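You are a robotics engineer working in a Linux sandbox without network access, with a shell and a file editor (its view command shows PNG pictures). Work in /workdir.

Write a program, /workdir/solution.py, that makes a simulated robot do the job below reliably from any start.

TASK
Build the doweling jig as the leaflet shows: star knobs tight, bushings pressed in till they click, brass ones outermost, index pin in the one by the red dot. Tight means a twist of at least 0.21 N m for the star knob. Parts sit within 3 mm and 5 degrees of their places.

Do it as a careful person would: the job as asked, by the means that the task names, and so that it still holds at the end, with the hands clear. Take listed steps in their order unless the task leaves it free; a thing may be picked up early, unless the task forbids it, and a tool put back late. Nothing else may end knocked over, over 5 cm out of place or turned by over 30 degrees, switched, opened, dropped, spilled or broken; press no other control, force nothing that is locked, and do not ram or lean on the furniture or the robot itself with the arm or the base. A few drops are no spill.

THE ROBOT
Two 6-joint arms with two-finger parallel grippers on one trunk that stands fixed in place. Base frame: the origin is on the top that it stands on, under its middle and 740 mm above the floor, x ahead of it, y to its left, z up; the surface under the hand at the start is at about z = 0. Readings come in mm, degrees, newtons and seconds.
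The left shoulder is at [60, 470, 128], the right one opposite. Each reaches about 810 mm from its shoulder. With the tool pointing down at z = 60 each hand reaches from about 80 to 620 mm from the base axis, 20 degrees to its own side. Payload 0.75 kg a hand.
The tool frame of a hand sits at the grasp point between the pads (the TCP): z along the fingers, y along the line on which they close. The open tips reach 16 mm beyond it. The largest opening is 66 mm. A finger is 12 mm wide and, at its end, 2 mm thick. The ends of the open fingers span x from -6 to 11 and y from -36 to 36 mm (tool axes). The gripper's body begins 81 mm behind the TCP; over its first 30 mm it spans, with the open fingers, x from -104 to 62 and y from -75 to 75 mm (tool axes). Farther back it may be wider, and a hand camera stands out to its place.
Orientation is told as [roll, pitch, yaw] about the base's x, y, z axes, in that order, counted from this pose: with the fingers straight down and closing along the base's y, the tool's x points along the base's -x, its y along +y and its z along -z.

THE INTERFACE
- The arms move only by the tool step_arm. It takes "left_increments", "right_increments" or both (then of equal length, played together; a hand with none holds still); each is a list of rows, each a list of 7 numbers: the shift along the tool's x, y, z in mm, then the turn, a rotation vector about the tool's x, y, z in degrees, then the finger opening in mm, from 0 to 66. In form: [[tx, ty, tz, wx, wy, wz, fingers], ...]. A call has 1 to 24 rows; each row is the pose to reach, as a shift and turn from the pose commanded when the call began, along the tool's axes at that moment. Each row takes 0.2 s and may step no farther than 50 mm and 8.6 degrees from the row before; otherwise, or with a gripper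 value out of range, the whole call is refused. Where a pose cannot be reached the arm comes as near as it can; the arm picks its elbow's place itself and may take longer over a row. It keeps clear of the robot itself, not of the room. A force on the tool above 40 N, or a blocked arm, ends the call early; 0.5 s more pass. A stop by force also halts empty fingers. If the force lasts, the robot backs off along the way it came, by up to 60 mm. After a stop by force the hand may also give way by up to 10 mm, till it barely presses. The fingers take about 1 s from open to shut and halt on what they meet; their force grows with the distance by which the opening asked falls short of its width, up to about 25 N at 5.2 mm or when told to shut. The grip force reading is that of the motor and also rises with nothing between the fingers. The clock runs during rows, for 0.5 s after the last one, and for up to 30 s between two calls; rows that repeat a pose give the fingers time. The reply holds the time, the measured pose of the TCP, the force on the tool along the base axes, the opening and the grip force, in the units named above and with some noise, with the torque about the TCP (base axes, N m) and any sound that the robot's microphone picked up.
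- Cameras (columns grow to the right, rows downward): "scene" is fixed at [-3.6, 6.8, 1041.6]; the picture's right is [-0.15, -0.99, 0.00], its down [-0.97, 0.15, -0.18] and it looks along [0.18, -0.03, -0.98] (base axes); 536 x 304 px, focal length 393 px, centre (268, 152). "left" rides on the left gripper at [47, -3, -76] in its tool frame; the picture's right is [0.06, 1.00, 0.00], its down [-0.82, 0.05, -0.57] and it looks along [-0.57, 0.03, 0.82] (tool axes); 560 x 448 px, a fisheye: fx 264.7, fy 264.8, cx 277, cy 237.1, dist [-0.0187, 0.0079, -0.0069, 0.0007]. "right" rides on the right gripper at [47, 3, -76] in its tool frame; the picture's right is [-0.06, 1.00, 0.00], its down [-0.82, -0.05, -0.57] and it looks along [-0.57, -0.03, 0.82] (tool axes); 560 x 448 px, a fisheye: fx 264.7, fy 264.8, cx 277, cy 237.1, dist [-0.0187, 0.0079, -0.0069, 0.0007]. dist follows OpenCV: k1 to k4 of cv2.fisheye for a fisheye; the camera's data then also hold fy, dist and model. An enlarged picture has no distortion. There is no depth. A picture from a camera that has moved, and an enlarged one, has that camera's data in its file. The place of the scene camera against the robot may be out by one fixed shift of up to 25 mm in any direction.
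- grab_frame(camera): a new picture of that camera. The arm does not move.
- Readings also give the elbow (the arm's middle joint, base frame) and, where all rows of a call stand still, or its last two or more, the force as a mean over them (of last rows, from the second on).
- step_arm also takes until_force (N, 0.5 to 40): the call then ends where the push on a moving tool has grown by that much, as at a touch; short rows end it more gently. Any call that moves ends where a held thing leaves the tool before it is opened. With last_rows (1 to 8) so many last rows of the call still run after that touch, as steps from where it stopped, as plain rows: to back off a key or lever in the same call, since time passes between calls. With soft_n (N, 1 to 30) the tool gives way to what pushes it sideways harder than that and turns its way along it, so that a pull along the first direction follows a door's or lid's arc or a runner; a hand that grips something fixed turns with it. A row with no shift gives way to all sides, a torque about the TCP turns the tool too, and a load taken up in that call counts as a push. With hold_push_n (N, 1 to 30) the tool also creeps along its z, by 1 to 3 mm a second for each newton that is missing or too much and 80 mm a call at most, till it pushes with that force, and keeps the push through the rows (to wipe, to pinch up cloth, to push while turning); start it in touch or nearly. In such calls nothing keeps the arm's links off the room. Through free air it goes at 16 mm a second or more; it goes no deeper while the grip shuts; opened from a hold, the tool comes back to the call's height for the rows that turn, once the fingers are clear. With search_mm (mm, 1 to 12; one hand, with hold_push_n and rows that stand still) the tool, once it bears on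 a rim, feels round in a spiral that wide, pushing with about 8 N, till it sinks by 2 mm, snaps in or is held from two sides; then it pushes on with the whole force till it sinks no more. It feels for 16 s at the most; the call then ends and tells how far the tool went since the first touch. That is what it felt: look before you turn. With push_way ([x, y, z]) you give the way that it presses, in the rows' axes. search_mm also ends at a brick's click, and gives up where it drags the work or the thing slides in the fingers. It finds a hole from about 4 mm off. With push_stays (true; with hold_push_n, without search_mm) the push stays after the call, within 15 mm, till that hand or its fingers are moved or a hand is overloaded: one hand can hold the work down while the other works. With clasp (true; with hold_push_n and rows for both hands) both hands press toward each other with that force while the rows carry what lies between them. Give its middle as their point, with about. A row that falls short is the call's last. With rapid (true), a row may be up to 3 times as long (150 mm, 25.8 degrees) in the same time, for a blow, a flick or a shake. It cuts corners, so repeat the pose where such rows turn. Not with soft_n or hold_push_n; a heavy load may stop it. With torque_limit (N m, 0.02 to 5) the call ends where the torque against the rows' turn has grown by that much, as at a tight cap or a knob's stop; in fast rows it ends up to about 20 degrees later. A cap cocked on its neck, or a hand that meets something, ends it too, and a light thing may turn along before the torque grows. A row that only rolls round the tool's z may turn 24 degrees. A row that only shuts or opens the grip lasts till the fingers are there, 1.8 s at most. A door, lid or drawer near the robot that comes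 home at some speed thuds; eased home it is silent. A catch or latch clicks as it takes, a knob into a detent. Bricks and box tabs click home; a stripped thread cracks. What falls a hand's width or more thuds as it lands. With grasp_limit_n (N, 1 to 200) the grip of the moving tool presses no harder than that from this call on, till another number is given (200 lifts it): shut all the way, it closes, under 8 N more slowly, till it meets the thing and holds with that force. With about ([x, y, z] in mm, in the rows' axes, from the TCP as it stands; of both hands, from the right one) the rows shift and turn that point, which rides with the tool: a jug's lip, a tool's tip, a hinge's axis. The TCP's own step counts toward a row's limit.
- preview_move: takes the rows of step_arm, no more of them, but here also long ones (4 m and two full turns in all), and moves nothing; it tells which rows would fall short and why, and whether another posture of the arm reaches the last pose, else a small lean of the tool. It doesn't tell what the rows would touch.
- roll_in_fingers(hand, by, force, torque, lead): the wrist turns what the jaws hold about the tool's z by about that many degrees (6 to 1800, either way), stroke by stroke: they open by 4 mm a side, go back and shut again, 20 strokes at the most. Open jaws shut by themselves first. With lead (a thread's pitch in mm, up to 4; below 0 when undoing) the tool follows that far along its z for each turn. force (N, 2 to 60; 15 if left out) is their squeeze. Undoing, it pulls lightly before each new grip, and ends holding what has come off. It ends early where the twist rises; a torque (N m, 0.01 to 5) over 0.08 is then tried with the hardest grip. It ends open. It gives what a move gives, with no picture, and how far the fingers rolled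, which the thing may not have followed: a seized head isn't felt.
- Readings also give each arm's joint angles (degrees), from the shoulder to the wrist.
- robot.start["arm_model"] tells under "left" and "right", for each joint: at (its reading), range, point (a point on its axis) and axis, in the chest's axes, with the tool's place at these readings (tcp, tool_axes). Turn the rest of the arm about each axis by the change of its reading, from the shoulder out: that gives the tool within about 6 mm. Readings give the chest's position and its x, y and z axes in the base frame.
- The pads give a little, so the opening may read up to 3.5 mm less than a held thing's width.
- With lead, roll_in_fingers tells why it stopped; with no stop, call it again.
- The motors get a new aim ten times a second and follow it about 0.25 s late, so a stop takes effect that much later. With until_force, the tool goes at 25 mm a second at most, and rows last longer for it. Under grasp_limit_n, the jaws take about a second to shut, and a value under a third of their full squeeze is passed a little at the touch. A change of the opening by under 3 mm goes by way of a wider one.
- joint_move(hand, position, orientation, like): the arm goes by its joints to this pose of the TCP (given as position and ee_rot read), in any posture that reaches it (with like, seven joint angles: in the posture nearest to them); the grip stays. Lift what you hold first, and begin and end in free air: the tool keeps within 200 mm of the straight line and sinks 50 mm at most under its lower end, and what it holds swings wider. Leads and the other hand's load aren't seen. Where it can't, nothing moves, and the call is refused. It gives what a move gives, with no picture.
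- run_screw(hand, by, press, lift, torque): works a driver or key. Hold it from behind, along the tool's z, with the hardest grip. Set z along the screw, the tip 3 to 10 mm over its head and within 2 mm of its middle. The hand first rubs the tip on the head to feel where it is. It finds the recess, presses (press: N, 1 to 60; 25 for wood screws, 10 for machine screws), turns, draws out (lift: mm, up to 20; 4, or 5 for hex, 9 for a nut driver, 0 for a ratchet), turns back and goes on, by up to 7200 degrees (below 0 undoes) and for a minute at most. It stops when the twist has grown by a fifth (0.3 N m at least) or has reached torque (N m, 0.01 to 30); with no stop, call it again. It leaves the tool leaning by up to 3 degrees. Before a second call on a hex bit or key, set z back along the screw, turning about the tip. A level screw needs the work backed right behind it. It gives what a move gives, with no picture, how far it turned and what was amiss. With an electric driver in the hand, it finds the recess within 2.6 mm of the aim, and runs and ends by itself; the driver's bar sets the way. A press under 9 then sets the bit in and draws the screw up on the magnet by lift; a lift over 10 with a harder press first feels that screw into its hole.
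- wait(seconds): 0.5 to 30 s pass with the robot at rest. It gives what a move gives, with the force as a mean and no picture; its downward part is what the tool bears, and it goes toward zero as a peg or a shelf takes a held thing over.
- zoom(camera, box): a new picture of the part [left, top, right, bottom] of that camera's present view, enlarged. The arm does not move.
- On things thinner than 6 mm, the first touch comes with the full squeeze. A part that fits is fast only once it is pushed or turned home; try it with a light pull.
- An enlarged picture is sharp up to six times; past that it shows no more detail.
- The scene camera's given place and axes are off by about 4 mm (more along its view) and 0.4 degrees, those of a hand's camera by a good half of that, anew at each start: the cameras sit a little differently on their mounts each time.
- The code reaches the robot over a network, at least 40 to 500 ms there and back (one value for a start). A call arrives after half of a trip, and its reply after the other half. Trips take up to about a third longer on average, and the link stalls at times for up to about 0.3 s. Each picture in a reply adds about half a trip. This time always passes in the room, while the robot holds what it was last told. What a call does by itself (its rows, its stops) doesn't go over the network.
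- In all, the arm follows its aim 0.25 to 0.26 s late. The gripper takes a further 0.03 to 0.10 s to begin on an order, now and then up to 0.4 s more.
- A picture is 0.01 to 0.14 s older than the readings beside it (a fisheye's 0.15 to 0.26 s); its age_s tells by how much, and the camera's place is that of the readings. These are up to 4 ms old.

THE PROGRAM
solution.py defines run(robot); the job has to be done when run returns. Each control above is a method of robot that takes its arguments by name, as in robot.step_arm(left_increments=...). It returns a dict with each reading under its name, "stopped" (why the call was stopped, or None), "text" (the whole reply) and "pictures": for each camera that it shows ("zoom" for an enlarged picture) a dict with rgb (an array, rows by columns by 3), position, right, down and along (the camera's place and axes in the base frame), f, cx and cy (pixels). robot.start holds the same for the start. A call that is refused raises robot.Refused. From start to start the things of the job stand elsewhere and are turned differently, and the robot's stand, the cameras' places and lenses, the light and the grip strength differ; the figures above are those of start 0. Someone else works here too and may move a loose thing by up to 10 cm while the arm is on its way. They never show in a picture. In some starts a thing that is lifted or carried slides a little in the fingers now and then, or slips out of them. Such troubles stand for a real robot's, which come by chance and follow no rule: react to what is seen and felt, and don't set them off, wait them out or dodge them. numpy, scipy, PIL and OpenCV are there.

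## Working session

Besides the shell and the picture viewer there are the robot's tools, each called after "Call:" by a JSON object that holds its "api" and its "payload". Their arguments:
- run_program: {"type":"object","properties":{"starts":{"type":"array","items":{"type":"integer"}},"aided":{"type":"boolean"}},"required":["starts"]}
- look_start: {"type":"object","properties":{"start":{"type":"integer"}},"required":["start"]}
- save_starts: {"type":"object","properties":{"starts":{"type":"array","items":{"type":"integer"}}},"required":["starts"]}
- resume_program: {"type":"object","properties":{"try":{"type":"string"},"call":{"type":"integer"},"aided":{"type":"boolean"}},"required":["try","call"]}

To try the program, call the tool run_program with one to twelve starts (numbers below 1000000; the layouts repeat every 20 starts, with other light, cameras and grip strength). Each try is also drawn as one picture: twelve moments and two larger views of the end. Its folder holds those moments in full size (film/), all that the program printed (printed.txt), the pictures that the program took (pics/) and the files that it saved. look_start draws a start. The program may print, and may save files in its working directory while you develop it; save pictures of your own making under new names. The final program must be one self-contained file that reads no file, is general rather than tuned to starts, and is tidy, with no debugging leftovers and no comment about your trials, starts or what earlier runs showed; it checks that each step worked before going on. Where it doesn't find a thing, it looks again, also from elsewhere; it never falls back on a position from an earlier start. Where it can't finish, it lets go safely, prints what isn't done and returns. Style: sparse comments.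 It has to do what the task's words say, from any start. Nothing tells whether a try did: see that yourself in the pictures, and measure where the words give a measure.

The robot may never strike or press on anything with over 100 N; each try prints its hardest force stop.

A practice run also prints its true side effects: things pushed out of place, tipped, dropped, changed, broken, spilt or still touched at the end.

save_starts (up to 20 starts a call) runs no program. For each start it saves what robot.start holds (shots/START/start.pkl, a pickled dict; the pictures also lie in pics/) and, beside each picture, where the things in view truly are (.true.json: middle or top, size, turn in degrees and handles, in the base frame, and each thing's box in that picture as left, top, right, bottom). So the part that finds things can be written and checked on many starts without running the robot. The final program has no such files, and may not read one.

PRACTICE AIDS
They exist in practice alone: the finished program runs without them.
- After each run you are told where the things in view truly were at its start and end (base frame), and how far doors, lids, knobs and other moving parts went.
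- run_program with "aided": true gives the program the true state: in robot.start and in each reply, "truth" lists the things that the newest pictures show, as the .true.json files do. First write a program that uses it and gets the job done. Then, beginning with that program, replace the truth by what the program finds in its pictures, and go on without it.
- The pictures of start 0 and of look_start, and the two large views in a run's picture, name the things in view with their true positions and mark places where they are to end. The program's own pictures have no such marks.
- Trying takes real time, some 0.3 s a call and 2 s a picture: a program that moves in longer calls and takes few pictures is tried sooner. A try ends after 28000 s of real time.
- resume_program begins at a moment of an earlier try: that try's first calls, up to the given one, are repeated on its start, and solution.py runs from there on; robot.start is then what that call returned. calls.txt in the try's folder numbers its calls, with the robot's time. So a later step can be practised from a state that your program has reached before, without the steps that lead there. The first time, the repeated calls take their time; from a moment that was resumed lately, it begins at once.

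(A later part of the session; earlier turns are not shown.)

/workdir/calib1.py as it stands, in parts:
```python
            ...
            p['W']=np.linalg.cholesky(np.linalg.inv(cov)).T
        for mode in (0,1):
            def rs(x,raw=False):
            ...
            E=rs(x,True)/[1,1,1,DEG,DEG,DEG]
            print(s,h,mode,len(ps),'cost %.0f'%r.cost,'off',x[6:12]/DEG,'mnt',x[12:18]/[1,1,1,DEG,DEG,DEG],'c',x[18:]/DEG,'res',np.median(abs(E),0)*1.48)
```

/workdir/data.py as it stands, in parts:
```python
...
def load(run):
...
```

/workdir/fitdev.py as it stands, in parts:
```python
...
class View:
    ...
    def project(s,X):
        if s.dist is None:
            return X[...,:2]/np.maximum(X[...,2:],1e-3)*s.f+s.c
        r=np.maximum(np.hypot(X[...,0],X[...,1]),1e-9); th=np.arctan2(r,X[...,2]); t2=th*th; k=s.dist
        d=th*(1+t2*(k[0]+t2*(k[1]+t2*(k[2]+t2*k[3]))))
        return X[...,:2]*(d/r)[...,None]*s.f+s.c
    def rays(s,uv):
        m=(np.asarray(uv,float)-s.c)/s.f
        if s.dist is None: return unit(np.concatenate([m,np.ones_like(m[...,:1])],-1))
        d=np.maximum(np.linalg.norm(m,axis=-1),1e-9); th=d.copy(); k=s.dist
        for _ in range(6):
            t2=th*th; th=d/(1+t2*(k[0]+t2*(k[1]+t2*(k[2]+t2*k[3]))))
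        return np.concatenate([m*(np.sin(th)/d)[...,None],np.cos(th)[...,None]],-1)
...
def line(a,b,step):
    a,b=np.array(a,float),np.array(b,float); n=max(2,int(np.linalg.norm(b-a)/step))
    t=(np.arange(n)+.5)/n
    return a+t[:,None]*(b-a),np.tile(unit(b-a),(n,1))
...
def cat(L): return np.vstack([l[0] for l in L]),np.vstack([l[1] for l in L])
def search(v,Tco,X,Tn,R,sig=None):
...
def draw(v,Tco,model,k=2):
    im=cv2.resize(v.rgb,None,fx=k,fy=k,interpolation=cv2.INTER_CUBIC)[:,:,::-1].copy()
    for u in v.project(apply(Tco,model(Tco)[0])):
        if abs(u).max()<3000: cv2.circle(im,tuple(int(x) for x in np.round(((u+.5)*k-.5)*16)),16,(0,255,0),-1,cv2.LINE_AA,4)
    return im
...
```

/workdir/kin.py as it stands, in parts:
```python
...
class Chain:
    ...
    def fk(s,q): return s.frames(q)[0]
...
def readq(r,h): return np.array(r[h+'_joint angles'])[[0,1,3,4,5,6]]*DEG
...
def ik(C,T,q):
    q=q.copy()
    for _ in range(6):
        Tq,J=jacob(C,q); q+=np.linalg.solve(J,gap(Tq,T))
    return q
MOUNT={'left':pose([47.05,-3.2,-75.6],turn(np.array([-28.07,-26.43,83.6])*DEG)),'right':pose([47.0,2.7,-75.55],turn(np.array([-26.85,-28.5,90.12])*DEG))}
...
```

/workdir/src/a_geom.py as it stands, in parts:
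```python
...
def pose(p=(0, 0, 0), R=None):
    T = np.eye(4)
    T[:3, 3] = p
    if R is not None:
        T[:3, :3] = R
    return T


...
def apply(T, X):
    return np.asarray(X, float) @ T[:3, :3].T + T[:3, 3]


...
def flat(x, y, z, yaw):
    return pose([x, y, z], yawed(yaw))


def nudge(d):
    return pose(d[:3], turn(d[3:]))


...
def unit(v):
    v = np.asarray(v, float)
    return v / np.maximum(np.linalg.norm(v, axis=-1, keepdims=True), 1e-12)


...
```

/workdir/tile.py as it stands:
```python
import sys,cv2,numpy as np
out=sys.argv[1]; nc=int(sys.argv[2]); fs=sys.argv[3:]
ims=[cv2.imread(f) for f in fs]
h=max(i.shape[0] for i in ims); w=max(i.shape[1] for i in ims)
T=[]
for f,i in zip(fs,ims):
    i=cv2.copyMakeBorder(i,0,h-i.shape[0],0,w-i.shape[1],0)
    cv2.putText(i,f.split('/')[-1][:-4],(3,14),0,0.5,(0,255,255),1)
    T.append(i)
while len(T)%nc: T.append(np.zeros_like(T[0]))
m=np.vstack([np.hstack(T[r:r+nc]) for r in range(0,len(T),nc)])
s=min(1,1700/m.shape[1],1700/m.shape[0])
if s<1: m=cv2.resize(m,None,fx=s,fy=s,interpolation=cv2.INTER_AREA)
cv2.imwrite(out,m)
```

View /workdir/view/a.png

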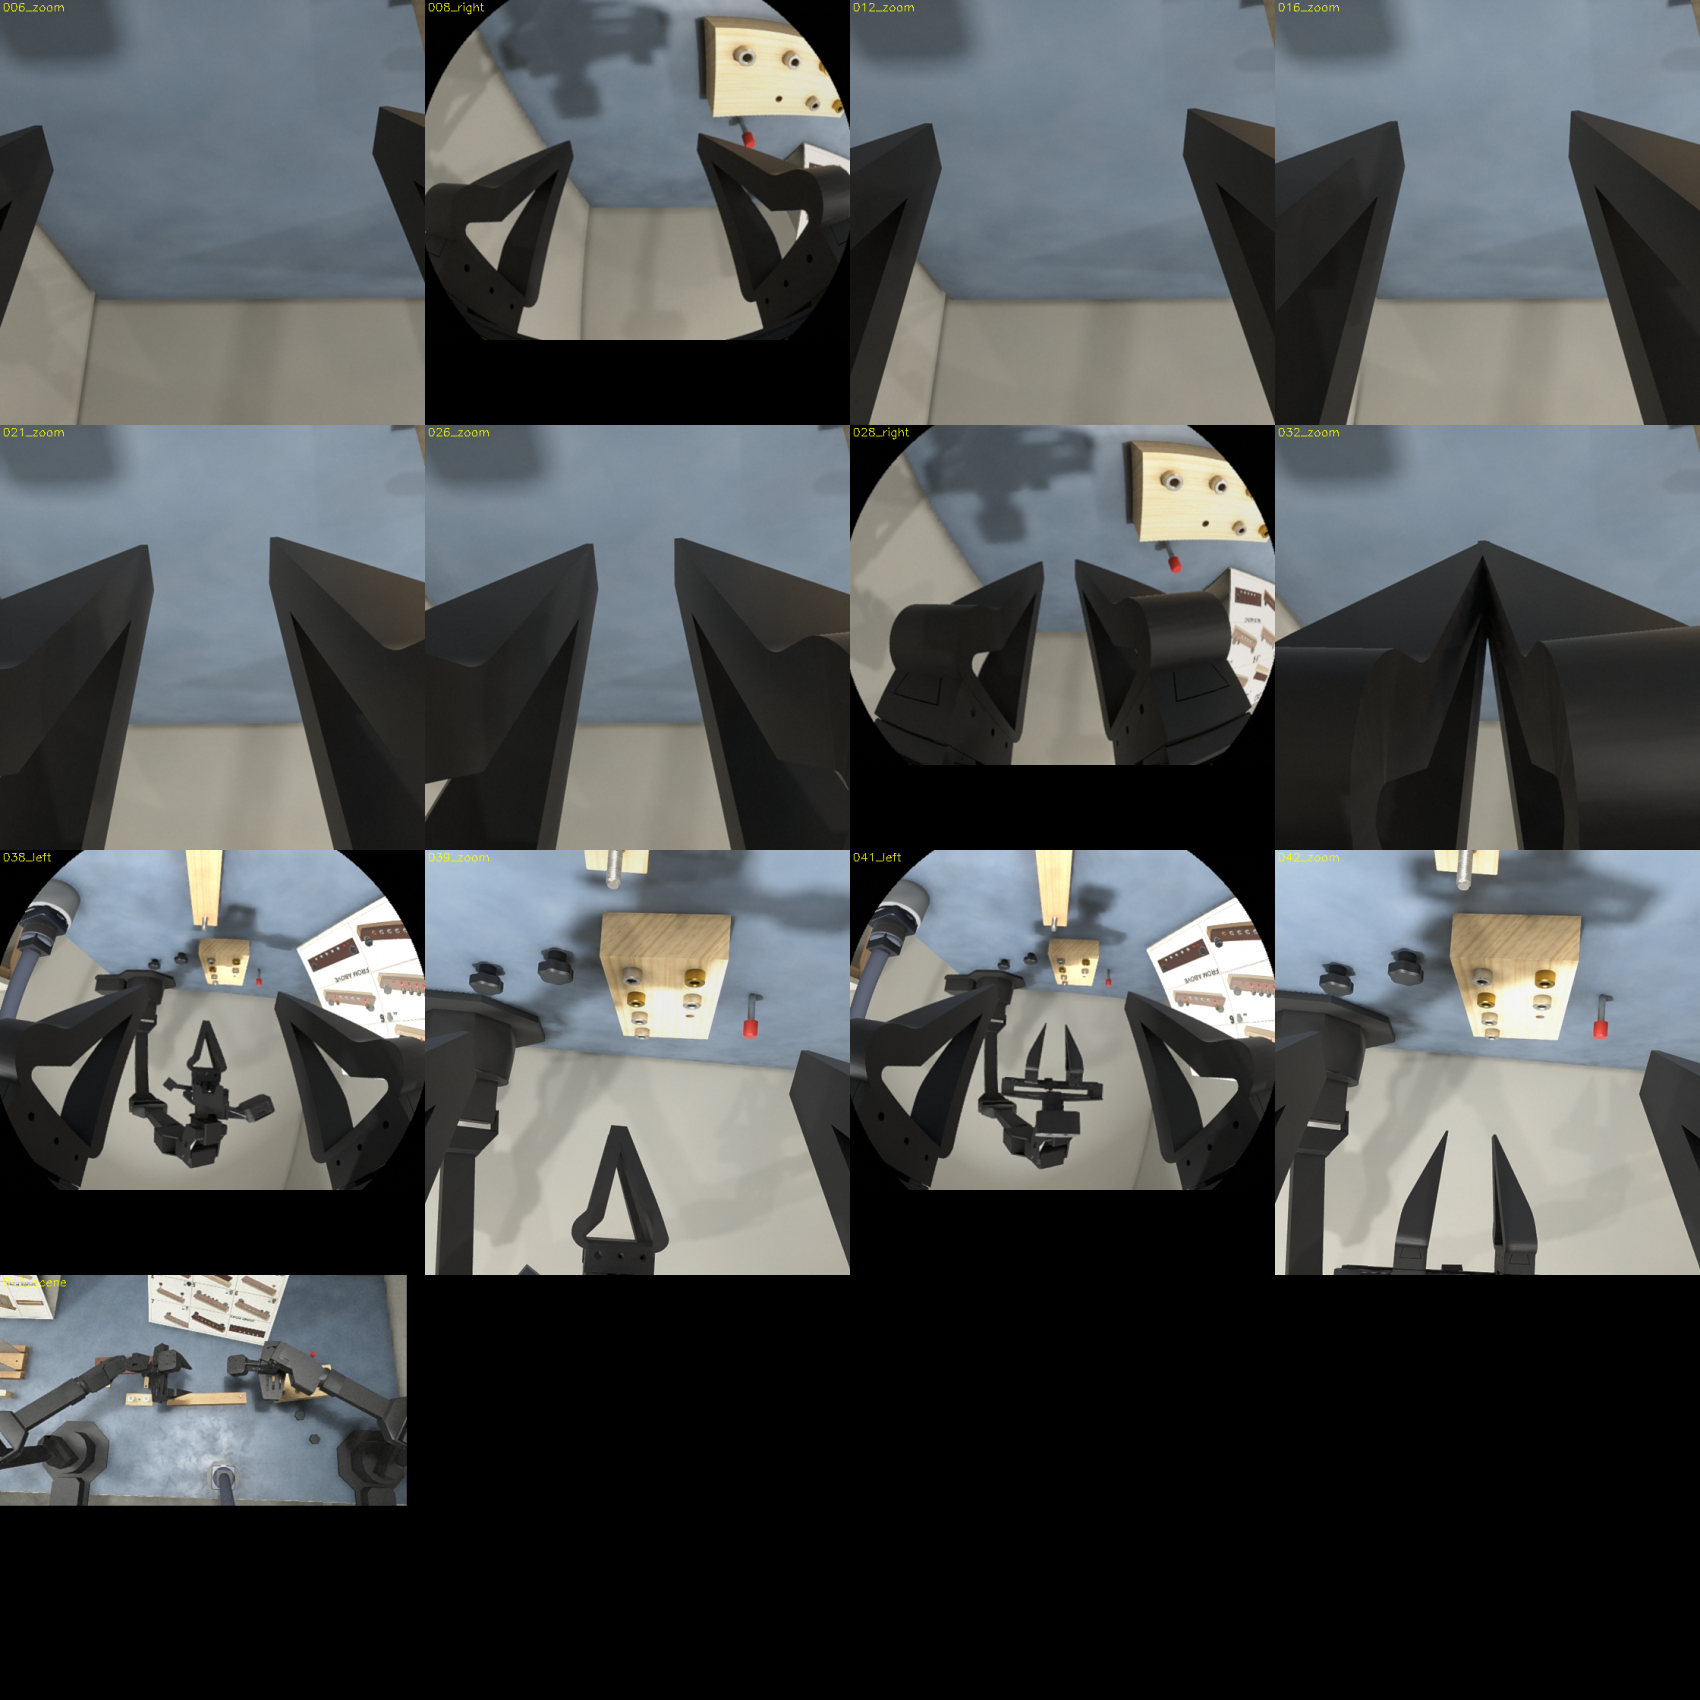

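View /workdir/view/b.png

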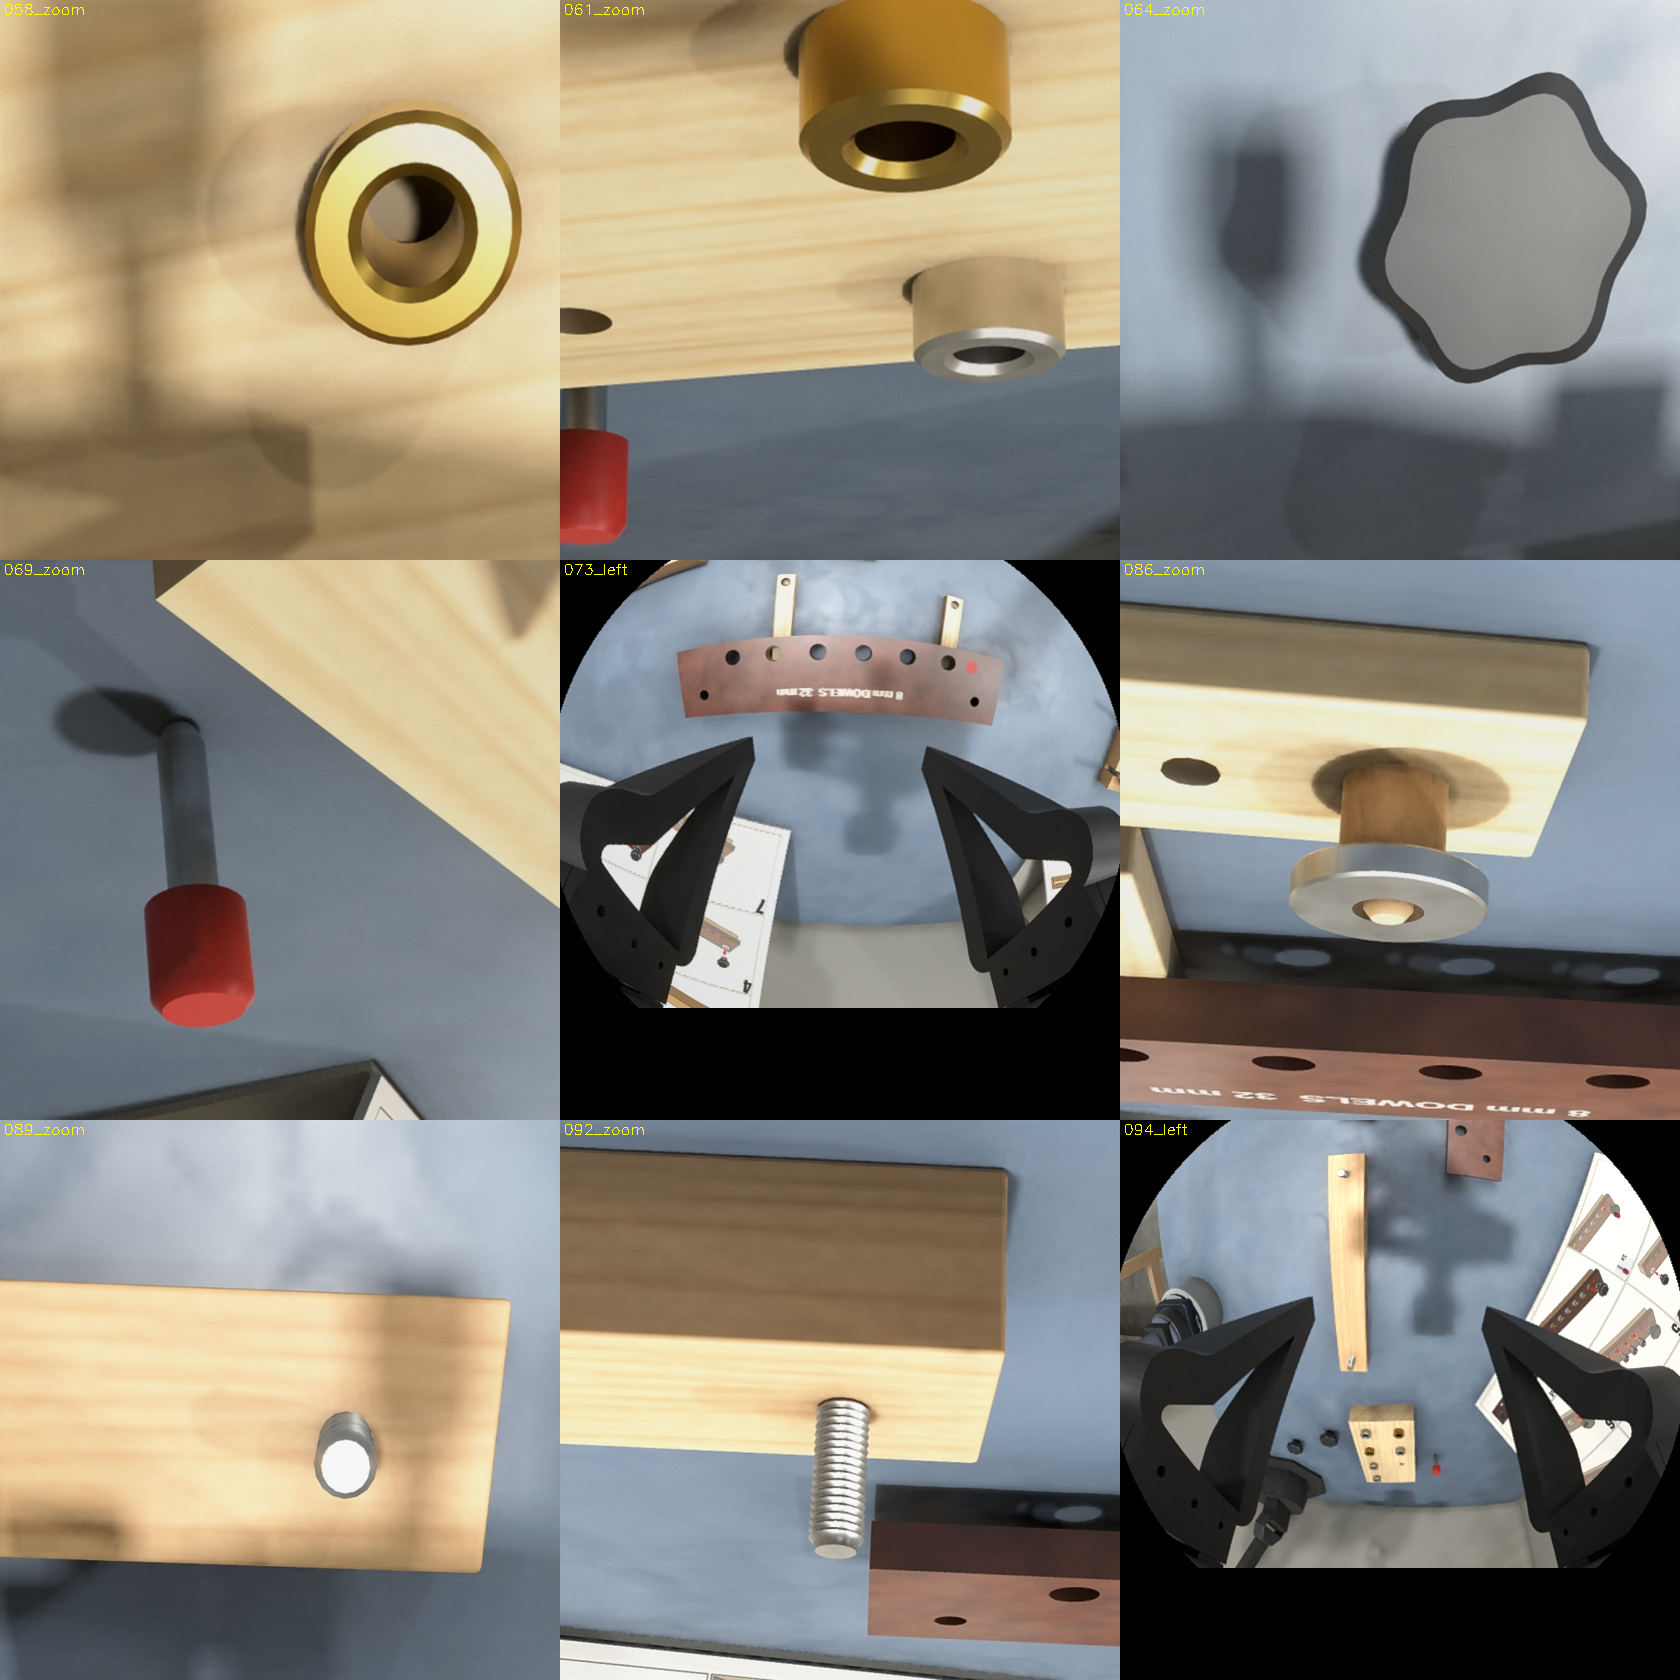

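```bash
cd /workdir; cat > fing.py <<'E'
from kin import *
from scipy.optimize import least_squares
np.set_printoptions(suppress=True,linewidth=200,precision=2)
L,P=load('runs/005_start12')
Z=[p for p in P[:8] if p['kind']=='zoom'][:5]
def finger(g,w,s):
    xa,xb,zt,ya,sb,sa,ta,th,dy=g
    y=s*(w/2+ya)
    A=np.array([xa,y,zt]);B=np.array([xb,y,zt])
    return [line(A+[-.5,0,0],B+[.5,0,0],.4),line(B+np.array([sb,s*dy,-1])*1.5,B+np.array([sb,s*dy,-1])*22,1),line(A+[0,s*th,0]+np.array([sa,s*ta,-1])*1.5,A+[0,s*th,0]+np.array([sa,s*ta,-1])*18,1)]
g=np.array([6,-3,15.5,0,-.25,.25,.3,1,0.])
# corners from the dark mask
for p in Z:
    v=View(p); m=(v.rgb[...,2].astype(int)<95)
    Tc=MOUNT['right']; w=p['read']['right_gripper_width']; out=[]
    for s,sl in((-1,slice(0,275)),(1,slice(275,560))):
        mm=np.zeros_like(m); mm[100:330,sl]=m[100:330,sl]
        ys,xs=np.nonzero(mm)
        i=np.argmax(-ys*2-s*xs*1.); j=np.argmax(-s*xs*1.+(0.02-s*.06)*ys)
        for k in(i,j):
            d=Tc[:3,:3]@v.rays([xs[k],ys[k]]); out.append(Tc[:3,3]+d*(15.5-Tc[2,3])/d[2])
    print(w,*out)
E
python3 fing.py; python3 - <<'E'
from kin import *
np.set_printoptions(suppress=True,linewidth=200,precision=2)
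for h in('left','right'):
  O=[]
  for i in range(20):
    s=pickle.load(open(f'shots/{i}/start.pkl','rb')); v=View(s['pictures'][h]); g=v.rgb.astype(float).mean(2)
    O.append(np.hstack([v.rgb[170:225,175:215],v.rgb[170:225,345:385]]))
  m=np.vstack([np.hstack(O[r*5:r*5+5]) for r in range(4)])
  cv2.imwrite(f'view/{h}.png',cv2.resize(m[:,:,::-1],None,fx=3,fy=3,interpolation=cv2.INTER_CUBIC))
E
python3 tile.py view/a.png 1 view/left.png view/right.png
```

```text
66.1 [  9.59 -32.76  15.5 ] [-20.72 -35.46  15.5 ] [ 9.64 32.44 15.5 ] [ 1.13 32.07 15.5 ]
50.0 [  9.6  -24.87  15.5 ] [ -0.52 -24.95  15.5 ] [ 9.65 24.43 15.5 ] [ 1.42 24.23 15.5 ]
34.0 [  9.46 -17.05  15.5 ] [ -0.62 -17.13  15.5 ] [ 9.64 16.82 15.5 ] [ 1.71 16.38 15.5 ]
23.9 [  9.48 -12.03  15.5 ] [ -0.39 -12.1   15.5 ] [ 9.63 11.76 15.5 ] [ 9.49 11.62 15.5 ]
16.0 [ 9.56 -8.2  15.5 ] [-0.79 -8.25 15.5 ] [ 9.7  8.  15.5] [ 9.56  7.71 15.5 ]
```

View /workdir/view/a.png

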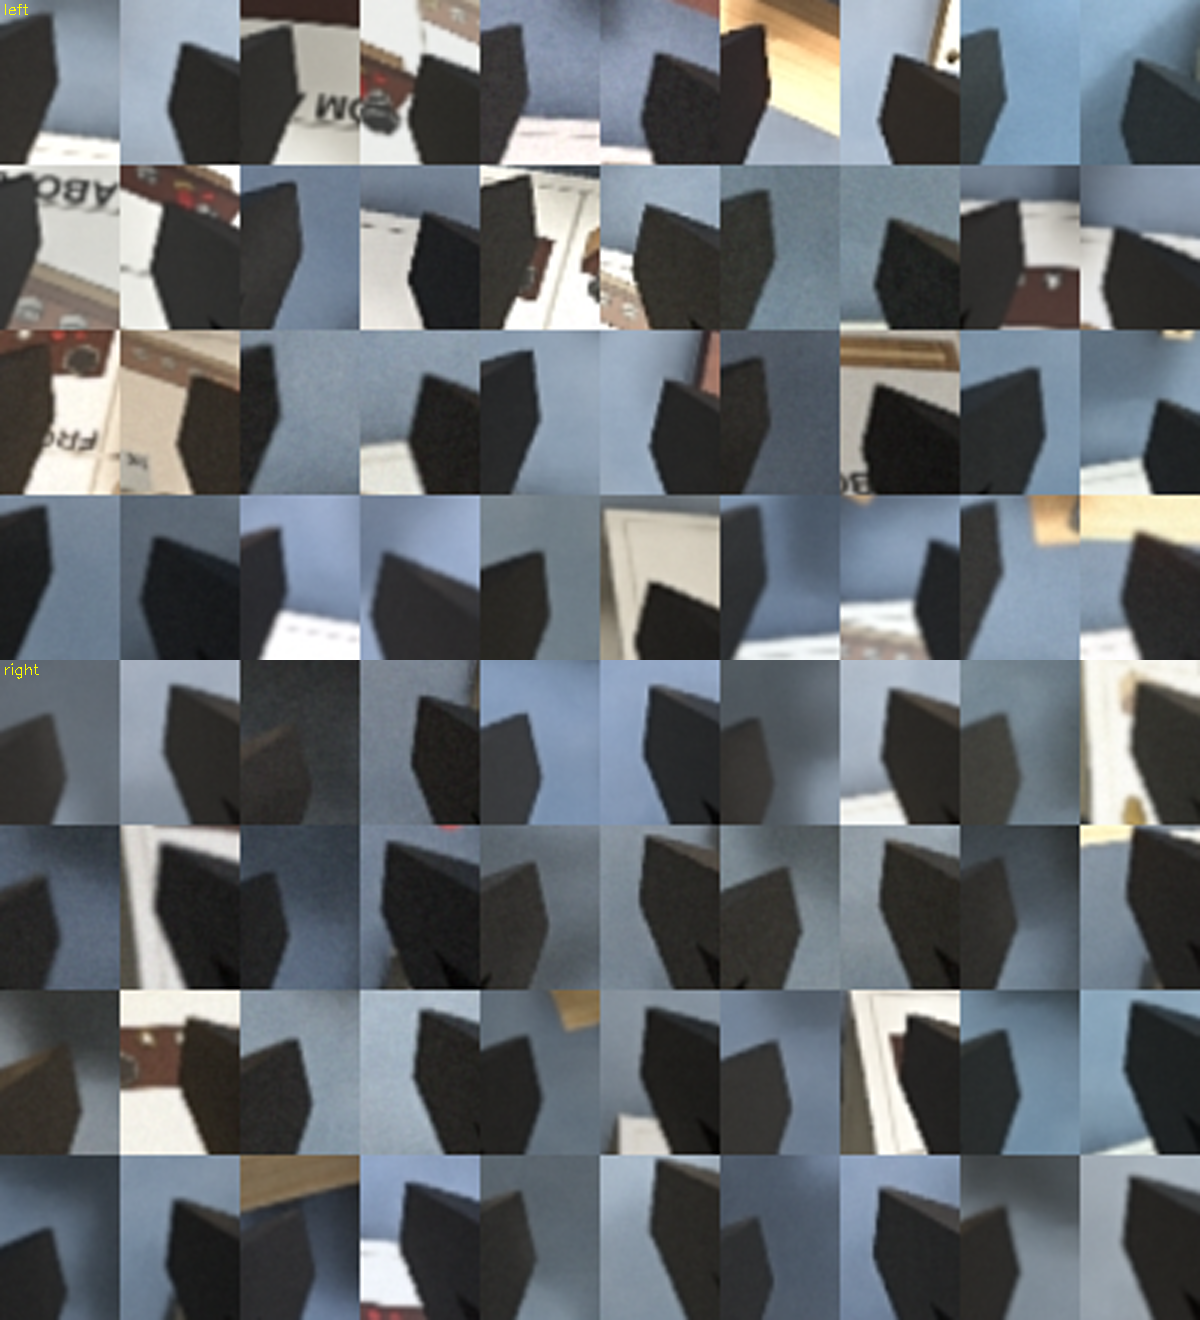

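```bash
cd /workdir; cat >> kin.py <<'E'
def fitpar(obs,g,sd,Rs=(10,6,4,2,2,2)):
    """obs: list of (view, fn(g)->(X,Tn) in camera frame)"""
    g=np.array(g,float); g0=g.copy(); sd=np.array(sd,float); I=np.eye(4)
    for R in Rs:
        Js=[];O=[];W=[]
        for v,fn in obs:
            X,Tn=fn(g,g); uv,n,off,b,ok=search(v,I,X,Tn,R)
            J=np.zeros((len(X),len(g)))
            for j in range(len(g)):
                d=g.copy(); e=sd[j]*1e-3; d[j]+=e
                J[:,j]=((v.project(fn(d,g)[0])-uv)*n).sum(1)/e
            Js.append(J);O.append(off);W.append(ok*np.minimum(b/.5,1))
        J=np.vstack(Js);off=np.concatenate(O);w0=np.concatenate(W); d=np.zeros(len(g))
        for it in range(10):
            r=off-J@d; w=w0/(1+(r/max(R/3*.8**it,.5))**2)**2
            H=J.T@(w[:,None]*J)/.25+np.diag(1/sd**2); d=np.linalg.solve(H,J.T@(w*off)/.25-(g-g0)/sd**2)
        g=g+d
    r=off-J@d
    return g,np.sqrt(np.diag(np.linalg.inv(H))),((abs(r)<.8)&(w0>0)).sum()/max(1,(w0>0).sum())
def linen(a,b,n):
    a,b=np.array(a,float),np.array(b,float); t=(np.arange(n)+.5)/n
    return a+t[:,None]*(b-a),np.tile(unit(b-a),(n,1))
def tocam(T,XT): return apply(T,XT[0]),XT[1]@T[:3,:3].T
E
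cat > fing.py <<'E'
from kin import *
np.set_printoptions(suppress=True,linewidth=200,precision=3)
L,P=load('runs/005_start12')
Z=[p for p in P[:8] if p['kind']=='zoom'][:5]
def finger(g,w):
    xa,xb,zt,ya,sb,sa,ta,th,dy=g[:9]; out=[]
    for s in(-1,1):
        y=s*(w/2+ya)
        A=np.array([xa,y,zt]);B=np.array([xb,y,zt])
        out+=[linen(A+[-.7,0,0],B+[.7,0,0],16),linen(B+np.array([sb,s*dy,-1])*1.5,B+np.array([sb,s*dy,-1])*35,24),linen(A+[0,s*th,0]+np.array([sa,s*ta,-1])*1.5,A+[0,s*th,0]+np.array([sa,s*ta,-1])*22,16)]
    return cat(out)
g=[9.5,-.5,15.5,0,-.3,.25,.35,1,0,0]
obs=[(View(p),(lambda w:lambda g,_:tocam(inv(MOUNT['right'])@pose([0,g[9],0]),finger(g,w)))(p['read']['right_gripper_width'])) for p in Z]
g,sd,q=fitpar(obs,g,[2,2,2,1,.2,.2,.2,1,.1,2],Rs=(30,20,12,8,5,3,2,2)); print(g,sd,q)
v,fn=obs[1]; cv2.imwrite('view/a.png',draw(v,np.eye(4),lambda T:fn(g,g)))
for h in('left','right'):
    D=[]
    for i in range(20):
        s=pickle.load(open(f'shots/{i}/start.pkl','rb')); v=View(s['pictures'][h]); w=s[h+'_gripper_width']
        d,sd,q=fitpar([(v,lambda d,_:tocam(inv(MOUNT[h])@pose(d),finger(g,w)))],[0,0,0],[2,2,2],Rs=(8,6,4,2,2))
        D.append(np.r_[d,q])
    D=np.array(D); print(h,np.median(D,0),D.mean(0),D.std(0)); print(D[12])
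E
python3 fing.py
```

```text
[ 8.877 -1.117 17.185 -0.034 -0.349  0.197  0.444  1.911  0.097 -0.34 ] [0.1   0.047 0.063 0.015 0.004 0.009 0.026 0.299 0.001 0.005] 0.9923371647509579
left [ 0.81  -0.817 -3.118  0.982] [ 0.58  -0.528 -3.193  0.943] [2.265 0.998 3.228 0.093]
[ 0.916  0.534 -3.069  0.982]
right [-0.215  0.045 -1.555  0.991] [-0.229  0.065 -1.089  0.959] [1.393 1.092 1.885 0.052]
[ 0.092 -0.376 -0.368  1.   ]
```

View /workdir/view/a.png

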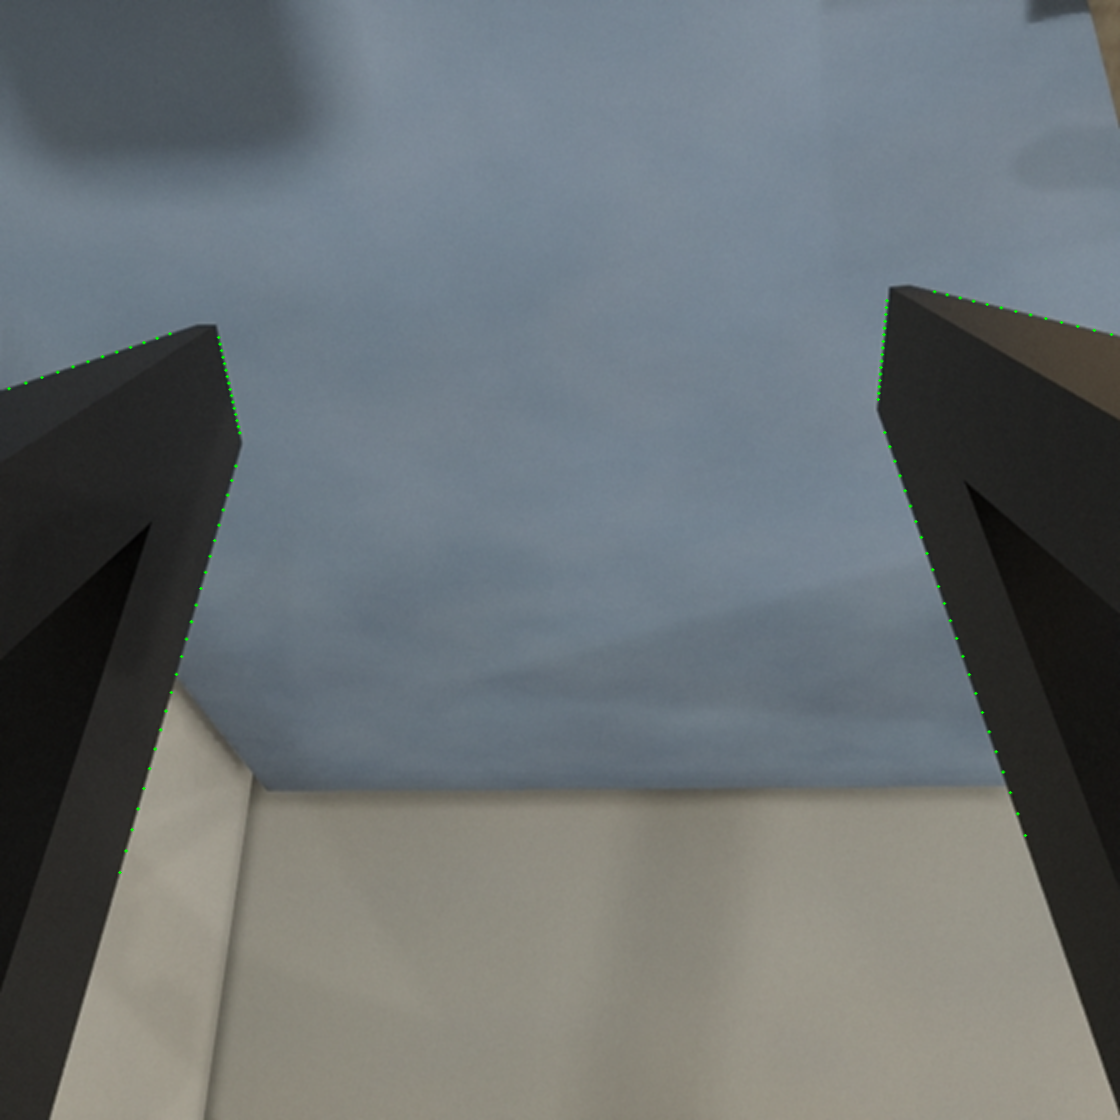

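```bash
cd /workdir; cat > geo.py <<'E'
from kin import *
from scipy.optimize import least_squares
np.set_printoptions(suppress=True,linewidth=200,precision=2)
res=pickle.load(open('pnp.pkl','rb'))
R,Lf,Tb,Tp=res[12]
L,P4=load('runs/004_start12'); st=L[0][2]; L5,P5=load('runs/005_start12')
CAL={}
for h,ps,To in(('right',R,Tb),('left',Lf,Tp)):
    C=Chain(st['arm_model'][h],np.array([0,0,128.]))
    ps=[p for p in ps if p['q']>.6]
    for p in ps:
        p['qq']=ik(C,p['Tread']@inv(MOUNT[h]),readq(p['read'],h))
        cov=np.linalg.inv(p['H']+np.eye(6)*1e-4)*4+np.diag([.2,.2,.2,.05*DEG,.05*DEG,.05*DEG])**2
        p['W']=np.linalg.cholesky(np.linalg.inv(cov)).T
    def rs(x):
        o=To@nudge(x[:6]); out=[p['W']@gap(p['Tco'],inv(C.fk(p['qq']+x[6:12])@MOUNT[h]@nudge(x[12:18]))@o) for p in ps]
        return np.r_[np.concatenate(out),x[:6]/np.array([.4,.4,.1,.02*DEG,.02*DEG,.4*DEG]),x[6:12]/(3*DEG),x[12:18]/np.array([2,2,2,.25*DEG,.25*DEG,.25*DEG])]
    x=least_squares(rs,np.zeros(18),loss='soft_l1',x_scale='jac').x; CAL[h]=(C,x); print(h,x[6:12]/DEG,x[12:15])
def cam(p):
    C,x=CAL[p['hand']]; h=p['hand']; v=View(p); q=ik(C,v.read@inv(MOUNT[h]),readq(p['read'],h))
    return v,C.fk(q+x[6:12])@MOUNT[h]@nudge(x[12:18])
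def pic(P,n): return [p for p in P if int(p['file'].split('/')[-1][:3])==n][0]
def side(v,Tc,c,z0,z1,half=20,k=14):
    """vertical plane through c facing the camera"""
    d=np.array(c,float)-Tc[:3,3]; d[2]=0; d=unit(d); r=np.cross(d,UP)
    T=pose([c[0],c[1],0],np.column_stack([r,UP,np.cross(r,UP)]))
    return v.top(inv(Tc)@T,(-half,half),(z0,z1),0,1/k)
def arc(c,r,z,camp,a0,a1,n):
    d=camp-np.array([c[0],c[1],0]); b=np.arctan2(d[1],d[0]); a=b+np.linspace(a0,a1,n)*DEG
    return np.c_[c[0]+r*np.cos(a),c[1]+r*np.sin(a),a*0+z],np.c_[-np.sin(a),np.cos(a),0*a]
def sil(c,r,z0,z1,camp,n=10):
    d=camp[:2]-c[:2]; b=np.arctan2(d[1],d[0]); e=np.arccos(min(1,r/np.linalg.norm(d)))
    return [linen([c[0]+r*np.cos(a),c[1]+r*np.sin(a),z0],[c[0]+r*np.cos(a),c[1]+r*np.sin(a),z1],n) for a in(b-e,b+e)]
def run(name,ps,model,g,sd,Rs=(16,12,8,5,3,2,2)):
    obs=[];g=list(g)+[0]*3*len(ps); sd=list(sd)+[.4]*3*len(ps); n0=len(g)-3*len(ps)
    for i,p in enumerate(ps):
        v,Tc=cam(p)
        obs.append((v,(lambda Tc,i:lambda g,_:tocam(inv(Tc)@pose(g[n0+3*i:n0+3*i+3]),cat(model(g,Tc[:3,3]))))(Tc,i)))
    g,s,q=fitpar(obs,g,sd,Rs); print(name,g[:n0],'\n   sd',s[:n0],'q %.2f'%q,g[n0:])
    return [draw(v,np.eye(4),lambda T:fn(g,g),1) for v,fn in obs]
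if __name__=='__main__':
    ims=[]
    def bush(g,cp):
        c=g[:2]; top,r,ch,ri,ci=g[2:7]
        return [arc(c,r-ch,top,cp,-180,175,40),arc(c,r,top-ch,cp,-90,90,20),arc(c,ri+ci,top,cp,-180,175,30),arc(c,ri,top-ci,cp,100,260,16)]
    ims+=run('bush',[pic(P5,58),pic(P5,61)],bush,[279,-238,45,8.5,.8,4.05,1],[1,1,.5,.3,.2,.2,.2])
    def pin(g,cp):
        c=g[:2]; top,r,ch,hb,rs,cb=g[2:8]
        return [arc(c,r-ch,top,cp,-180,175,30)]+sil(c,r,hb+1,top-ch-1,cp)+[arc(c,r,hb,cp,-80,80,16)]+sil(c,rs,4,hb-8,cp)+[arc(c,rs,cb,cp,-60,60,8)]
    ims+=run('pin',[pic(P5,69),pic(P4,65),pic(P4,67)],pin,[407,-295,47,7.5,1.5,30,3.95,1.5],[1,1,.5,.3,.4,2,.2,.5])
    def wash(g,cp):
        c=g[:2]; top,r,ri,th=g[2:6]
        return [arc(c,r,top,cp,-180,175,40),arc(c,ri,top,cp,-120,120,20),arc(c,r,top-th,cp,-70,70,16)]
    ims+=run('washer',[pic(P5,83),pic(P5,86),pic(P4,105),pic(P4,109)],wash,[240,305,26,12,4.3,4],[1,1,.5,.3,.3,.4],Rs=(8,5,3,2,2))
    def knob(g,cp):
        x,y,yaw,top,r0,r1,r2,q0,q1,ch=g[:10]; a=np.arange(90)*4*DEG; out=[]
        for z,f in((top,lambda a:r0+r1*np.cos(6*a)+r2*np.cos(12*a)),(top-ch,lambda a:q0+q1*np.cos(6*a)+r2*np.cos(12*a))):
            Pn=lambda a:np.c_[x+f(a)*np.cos(a+yaw*DEG),y+f(a)*np.sin(a+yaw*DEG),a*0+z]
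            out.append((Pn(a),unit(Pn(a+1e-3)-Pn(a))))
        return out
    ims+=run('knob',[pic(P5,64),pic(P4,56),pic(P4,53)],knob,[202,-248,129+30,24,14.3,1,0,16,1,1.5],[1,1,3,.3,.5,.3,.1,.5,.3,.5])
    def fence(g,cp):
        x,y,yaw,h,sx,sy,top,r,ch,w=g[:10]; T=flat(x,y,h,yaw); c=apply(T,[-sx,sy,0]); c2=apply(T,[sx,sy,0])
        E=[linen((-130,-w,0),(130,-w,0),60),linen((-130,w,0),(130,w,0),60),linen((-130,-w,0),(-130,w,0),12),linen((130,-w,0),(130,w,0),12),linen((-130,-w,-h),(130,-w,-h),60)]
        return [tocam(T,e) for e in E]+[arc(c,r-ch,top,cp,-180,175,20),arc(c2,r-ch,top,cp,-180,175,20)]+sil(c,r,h+2,top-2,cp)
    ims+=run('fence',[pic(P5,89),pic(P5,92),pic(P4,116),pic(P4,119),pic(P4,123)],fence,[246,57,-87,30,108,0,52.5,4,.8,18],[1,1,.5,2,1,1,1,.2,.2,.3],Rs=(10,8,5,3,2,2))
    while len(ims)%5: ims.append(ims[0]*0)
    m=np.vstack([np.hstack(ims[i:i+5]) for i in range(0,len(ims),5)]); cv2.imwrite('view/a.png',cv2.resize(m,None,fx=.6,fy=.6,interpolation=cv2.INTER_AREA))
E
python3 geo.py
```

```text
right [ 0.87 -0.01  0.12 -2.62  3.78  2.51] [ 0.12  0.9  -0.27]
left [-0.33 -0.24  0.29  0.93 -0.93  1.23] [-0.57 -0.    1.86]
bush [ 278.94 -237.93   45.04    8.69    0.83    4.16    0.78] 
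   sd [0.4  0.27 0.35 0.05 0.03 0.05 0.03] q 0.51 [ 0.04 -0.08 -0.05 -0.05  0.09  0.08]
pin [ 406.58 -294.03   46.96    7.11    1.26   27.28    4.54    0.85] 
   sd [0.26 0.28 0.26 0.06 0.07 0.3  0.05 0.33] q 0.61 [-1.11  0.3  -0.59  0.08  0.08  0.11  0.96 -0.22 -0.07]
washer [240.86 305.28  25.98  11.94   4.28   3.53] 
   sd [0.24 0.2  0.32 0.04 0.02 0.05] q 0.73 [-0.1   0.06  0.03  0.02  0.01 -0.01 -0.15  0.11  0.03  0.37 -0.13 -0.07]
knob [ 201.85 -247.86  162.29   24.03   14.22    0.85   -0.     15.84    0.86    1.33] 
   sd [0.24 0.24 0.32 0.29 0.05 0.04 0.03 0.05 0.05 0.15] q 0.55 [-0.08 -0.08 -0.07 -0.21  0.03  0.06  0.26  0.07  0.06]
fence [247.63  57.59 -86.52  28.82 108.05  -0.07  51.97   3.99   0.96  17.91] 
   sd [0.18 0.18 0.01 0.07 0.03 0.02 0.09 0.02 0.02 0.01] q 0.85 [ 0.48 -0.86 -0.18 -0.39  0.84  0.04  0.05  0.3  -0.43  0.22  0.1  -0.3  -0.13 -0.24 -0.42]
```

View /workdir/view/a.png

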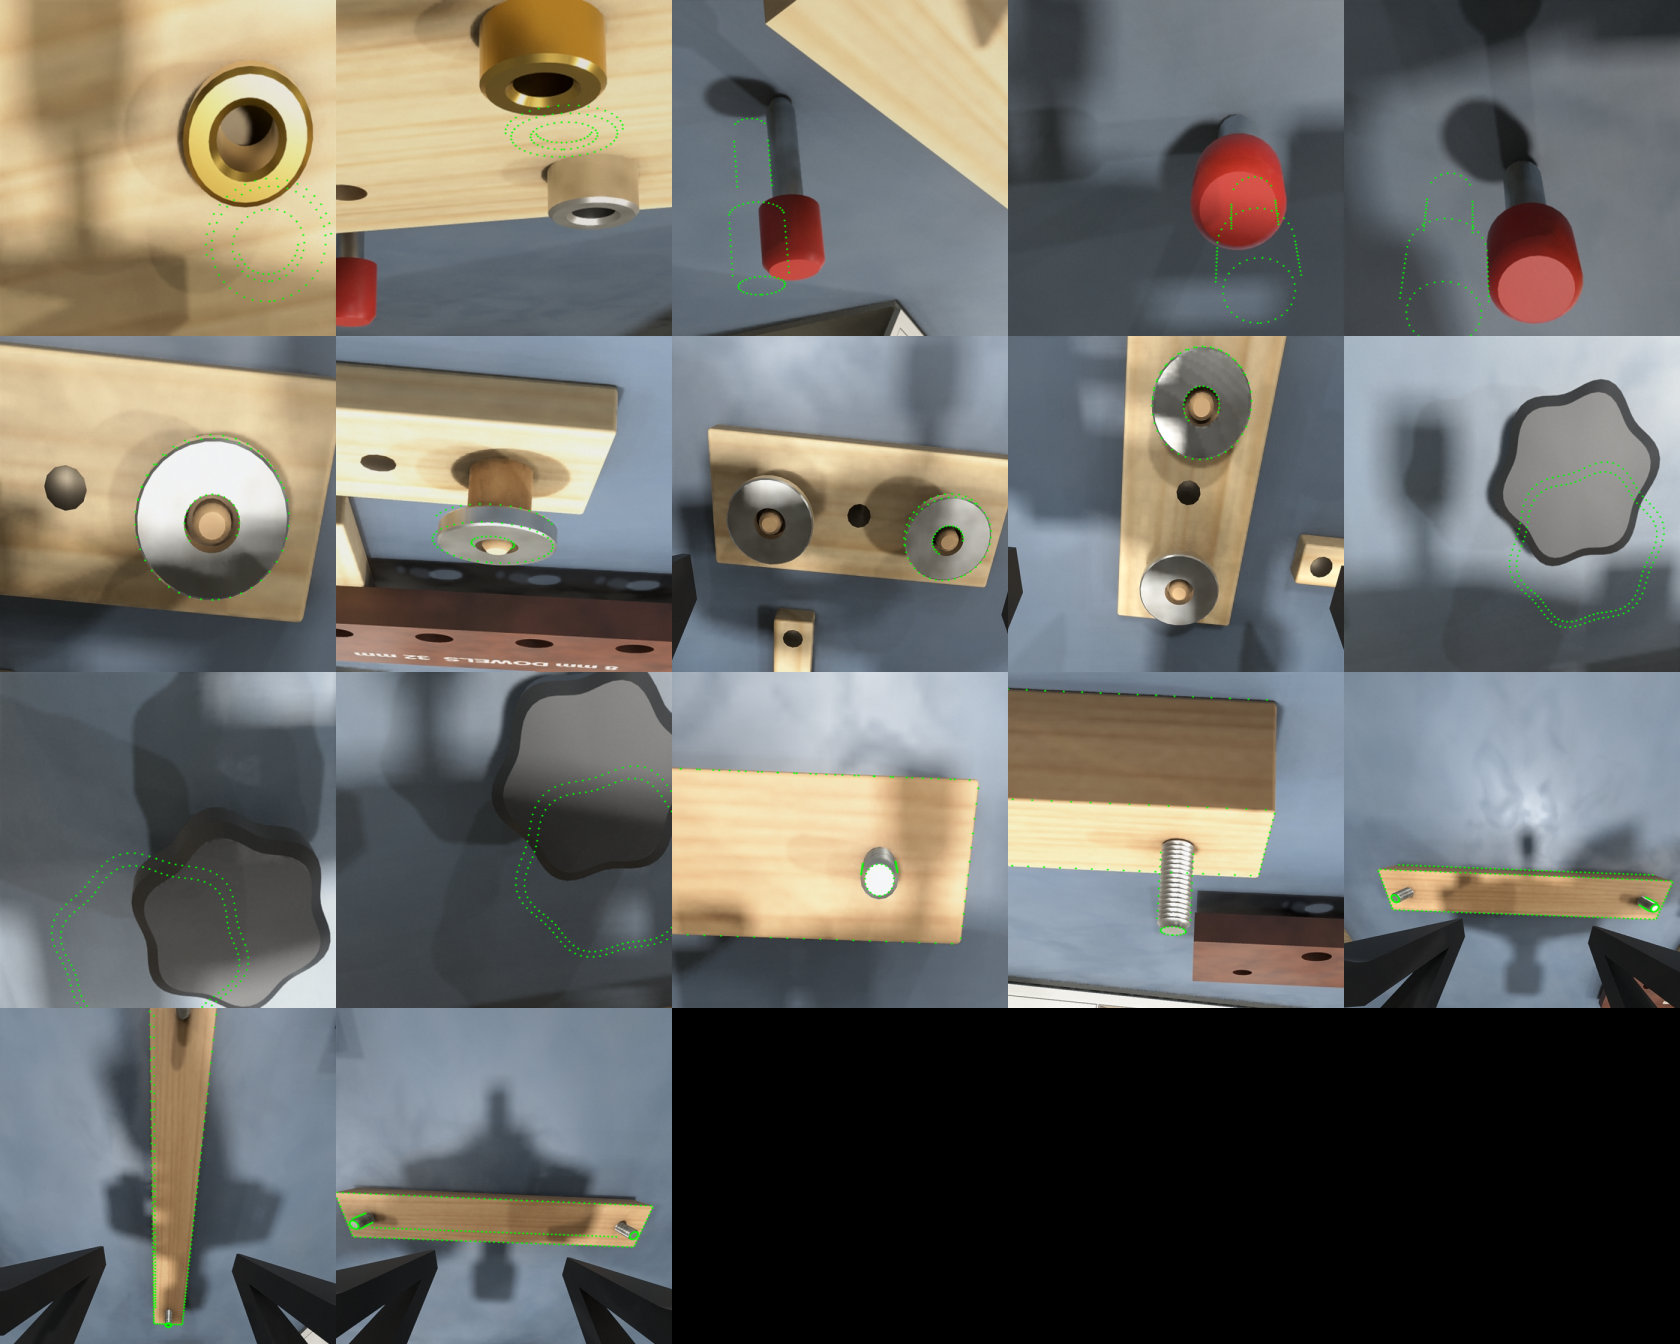

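```bash
cd /workdir; sed -i "s/'c',x\[18:\]\/DEG,/'obj',x[:6]\/[1,1,1,DEG,DEG,DEG],/; s/for mode in (0,1)/for mode in (0,)/" calib1.py; python3 calib1.py | cut -c1-200
```

```text
0 right 0 13 cost 27 off [ 0.38  0.15 -0.03  1.17 -1.45 -1.64] mnt [-0.08  0.56 -0.77  0.08 -0.11 -0.08] obj [-2.05  3.42  0.01 -0.   -0.    0.24] res [0.1  0.25 0.26 0.17 0.06 0.04]
0 left 0 18 cost 73 off [ 0.75  0.48 -0.63 -2.86  2.23 -0.07] mnt [-1.23  0.3   2.33 -0.17  0.14  0.11] obj [ 0.14  4.7   0.13  6.63  2.   -0.34] res [0.18 0.35 0.36 0.82 0.09 0.06]
2 right 0 15 cost 30 off [ 2.45 -0.05  0.42 -3.92 -2.92  1.77] mnt [ 0.39 -0.2   0.54  0.08 -0.08 -0.05] obj [-0.37  2.21  0.01 -0.01  0.    1.59] res [0.31 0.19 0.19 0.29 0.09 0.04]
2 left 0 20 cost 46 off [ 0.34 -0.05  0.32 -0.14 -1.99  2.97] mnt [ 0.88 -0.33  2.2   0.12 -0.15 -0.14] obj [ 0.3   3.   -0.11 -0.93  3.22  0.12] res [0.26 0.23 0.27 0.11 0.1  0.03]
11 right 0 21 cost 32 off [ 1.21  0.55 -0.43 -3.7   1.34 -1.96] mnt [-1.01  0.22  0.5  -0.02 -0.03 -0.02] obj [ 1.98 -3.56 -0.   -0.    0.01  0.44] res [0.31 0.12 0.25 0.12 0.11 0.03]
11 left 0 17 cost 59 off [ 1.62  0.49 -0.34 -3.34 -1.03 -1.15] mnt [ 0.21 -0.07  5.32 -0.17  0.03  0.03] obj [ 0.17  2.23 -0.06 -0.47  0.03 -0.37] res [0.21 0.16 0.38 0.65 0.12 0.05]
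12 right 0 21 cost 78 off [ 0.87 -0.01  0.12 -2.62  3.78  2.51] mnt [ 0.12  0.9  -0.27  0.01  0.05  0.05] obj [  0.28 -14.5    0.02   0.    -0.01  -0.14] res [0.22 0.15 0.28 0.13 0.11 0.04]
12 left 0 20 cost 40 off [-0.22 -0.05  0.17  0.8  -0.78  1.2 ] mnt [-0.75  0.3   1.42 -0.08 -0.06 -0.04] obj [ 0.21  0.84  0.07 -0.07  0.27 -0.31] res [0.29 0.26 0.28 0.2  0.06 0.05]
```

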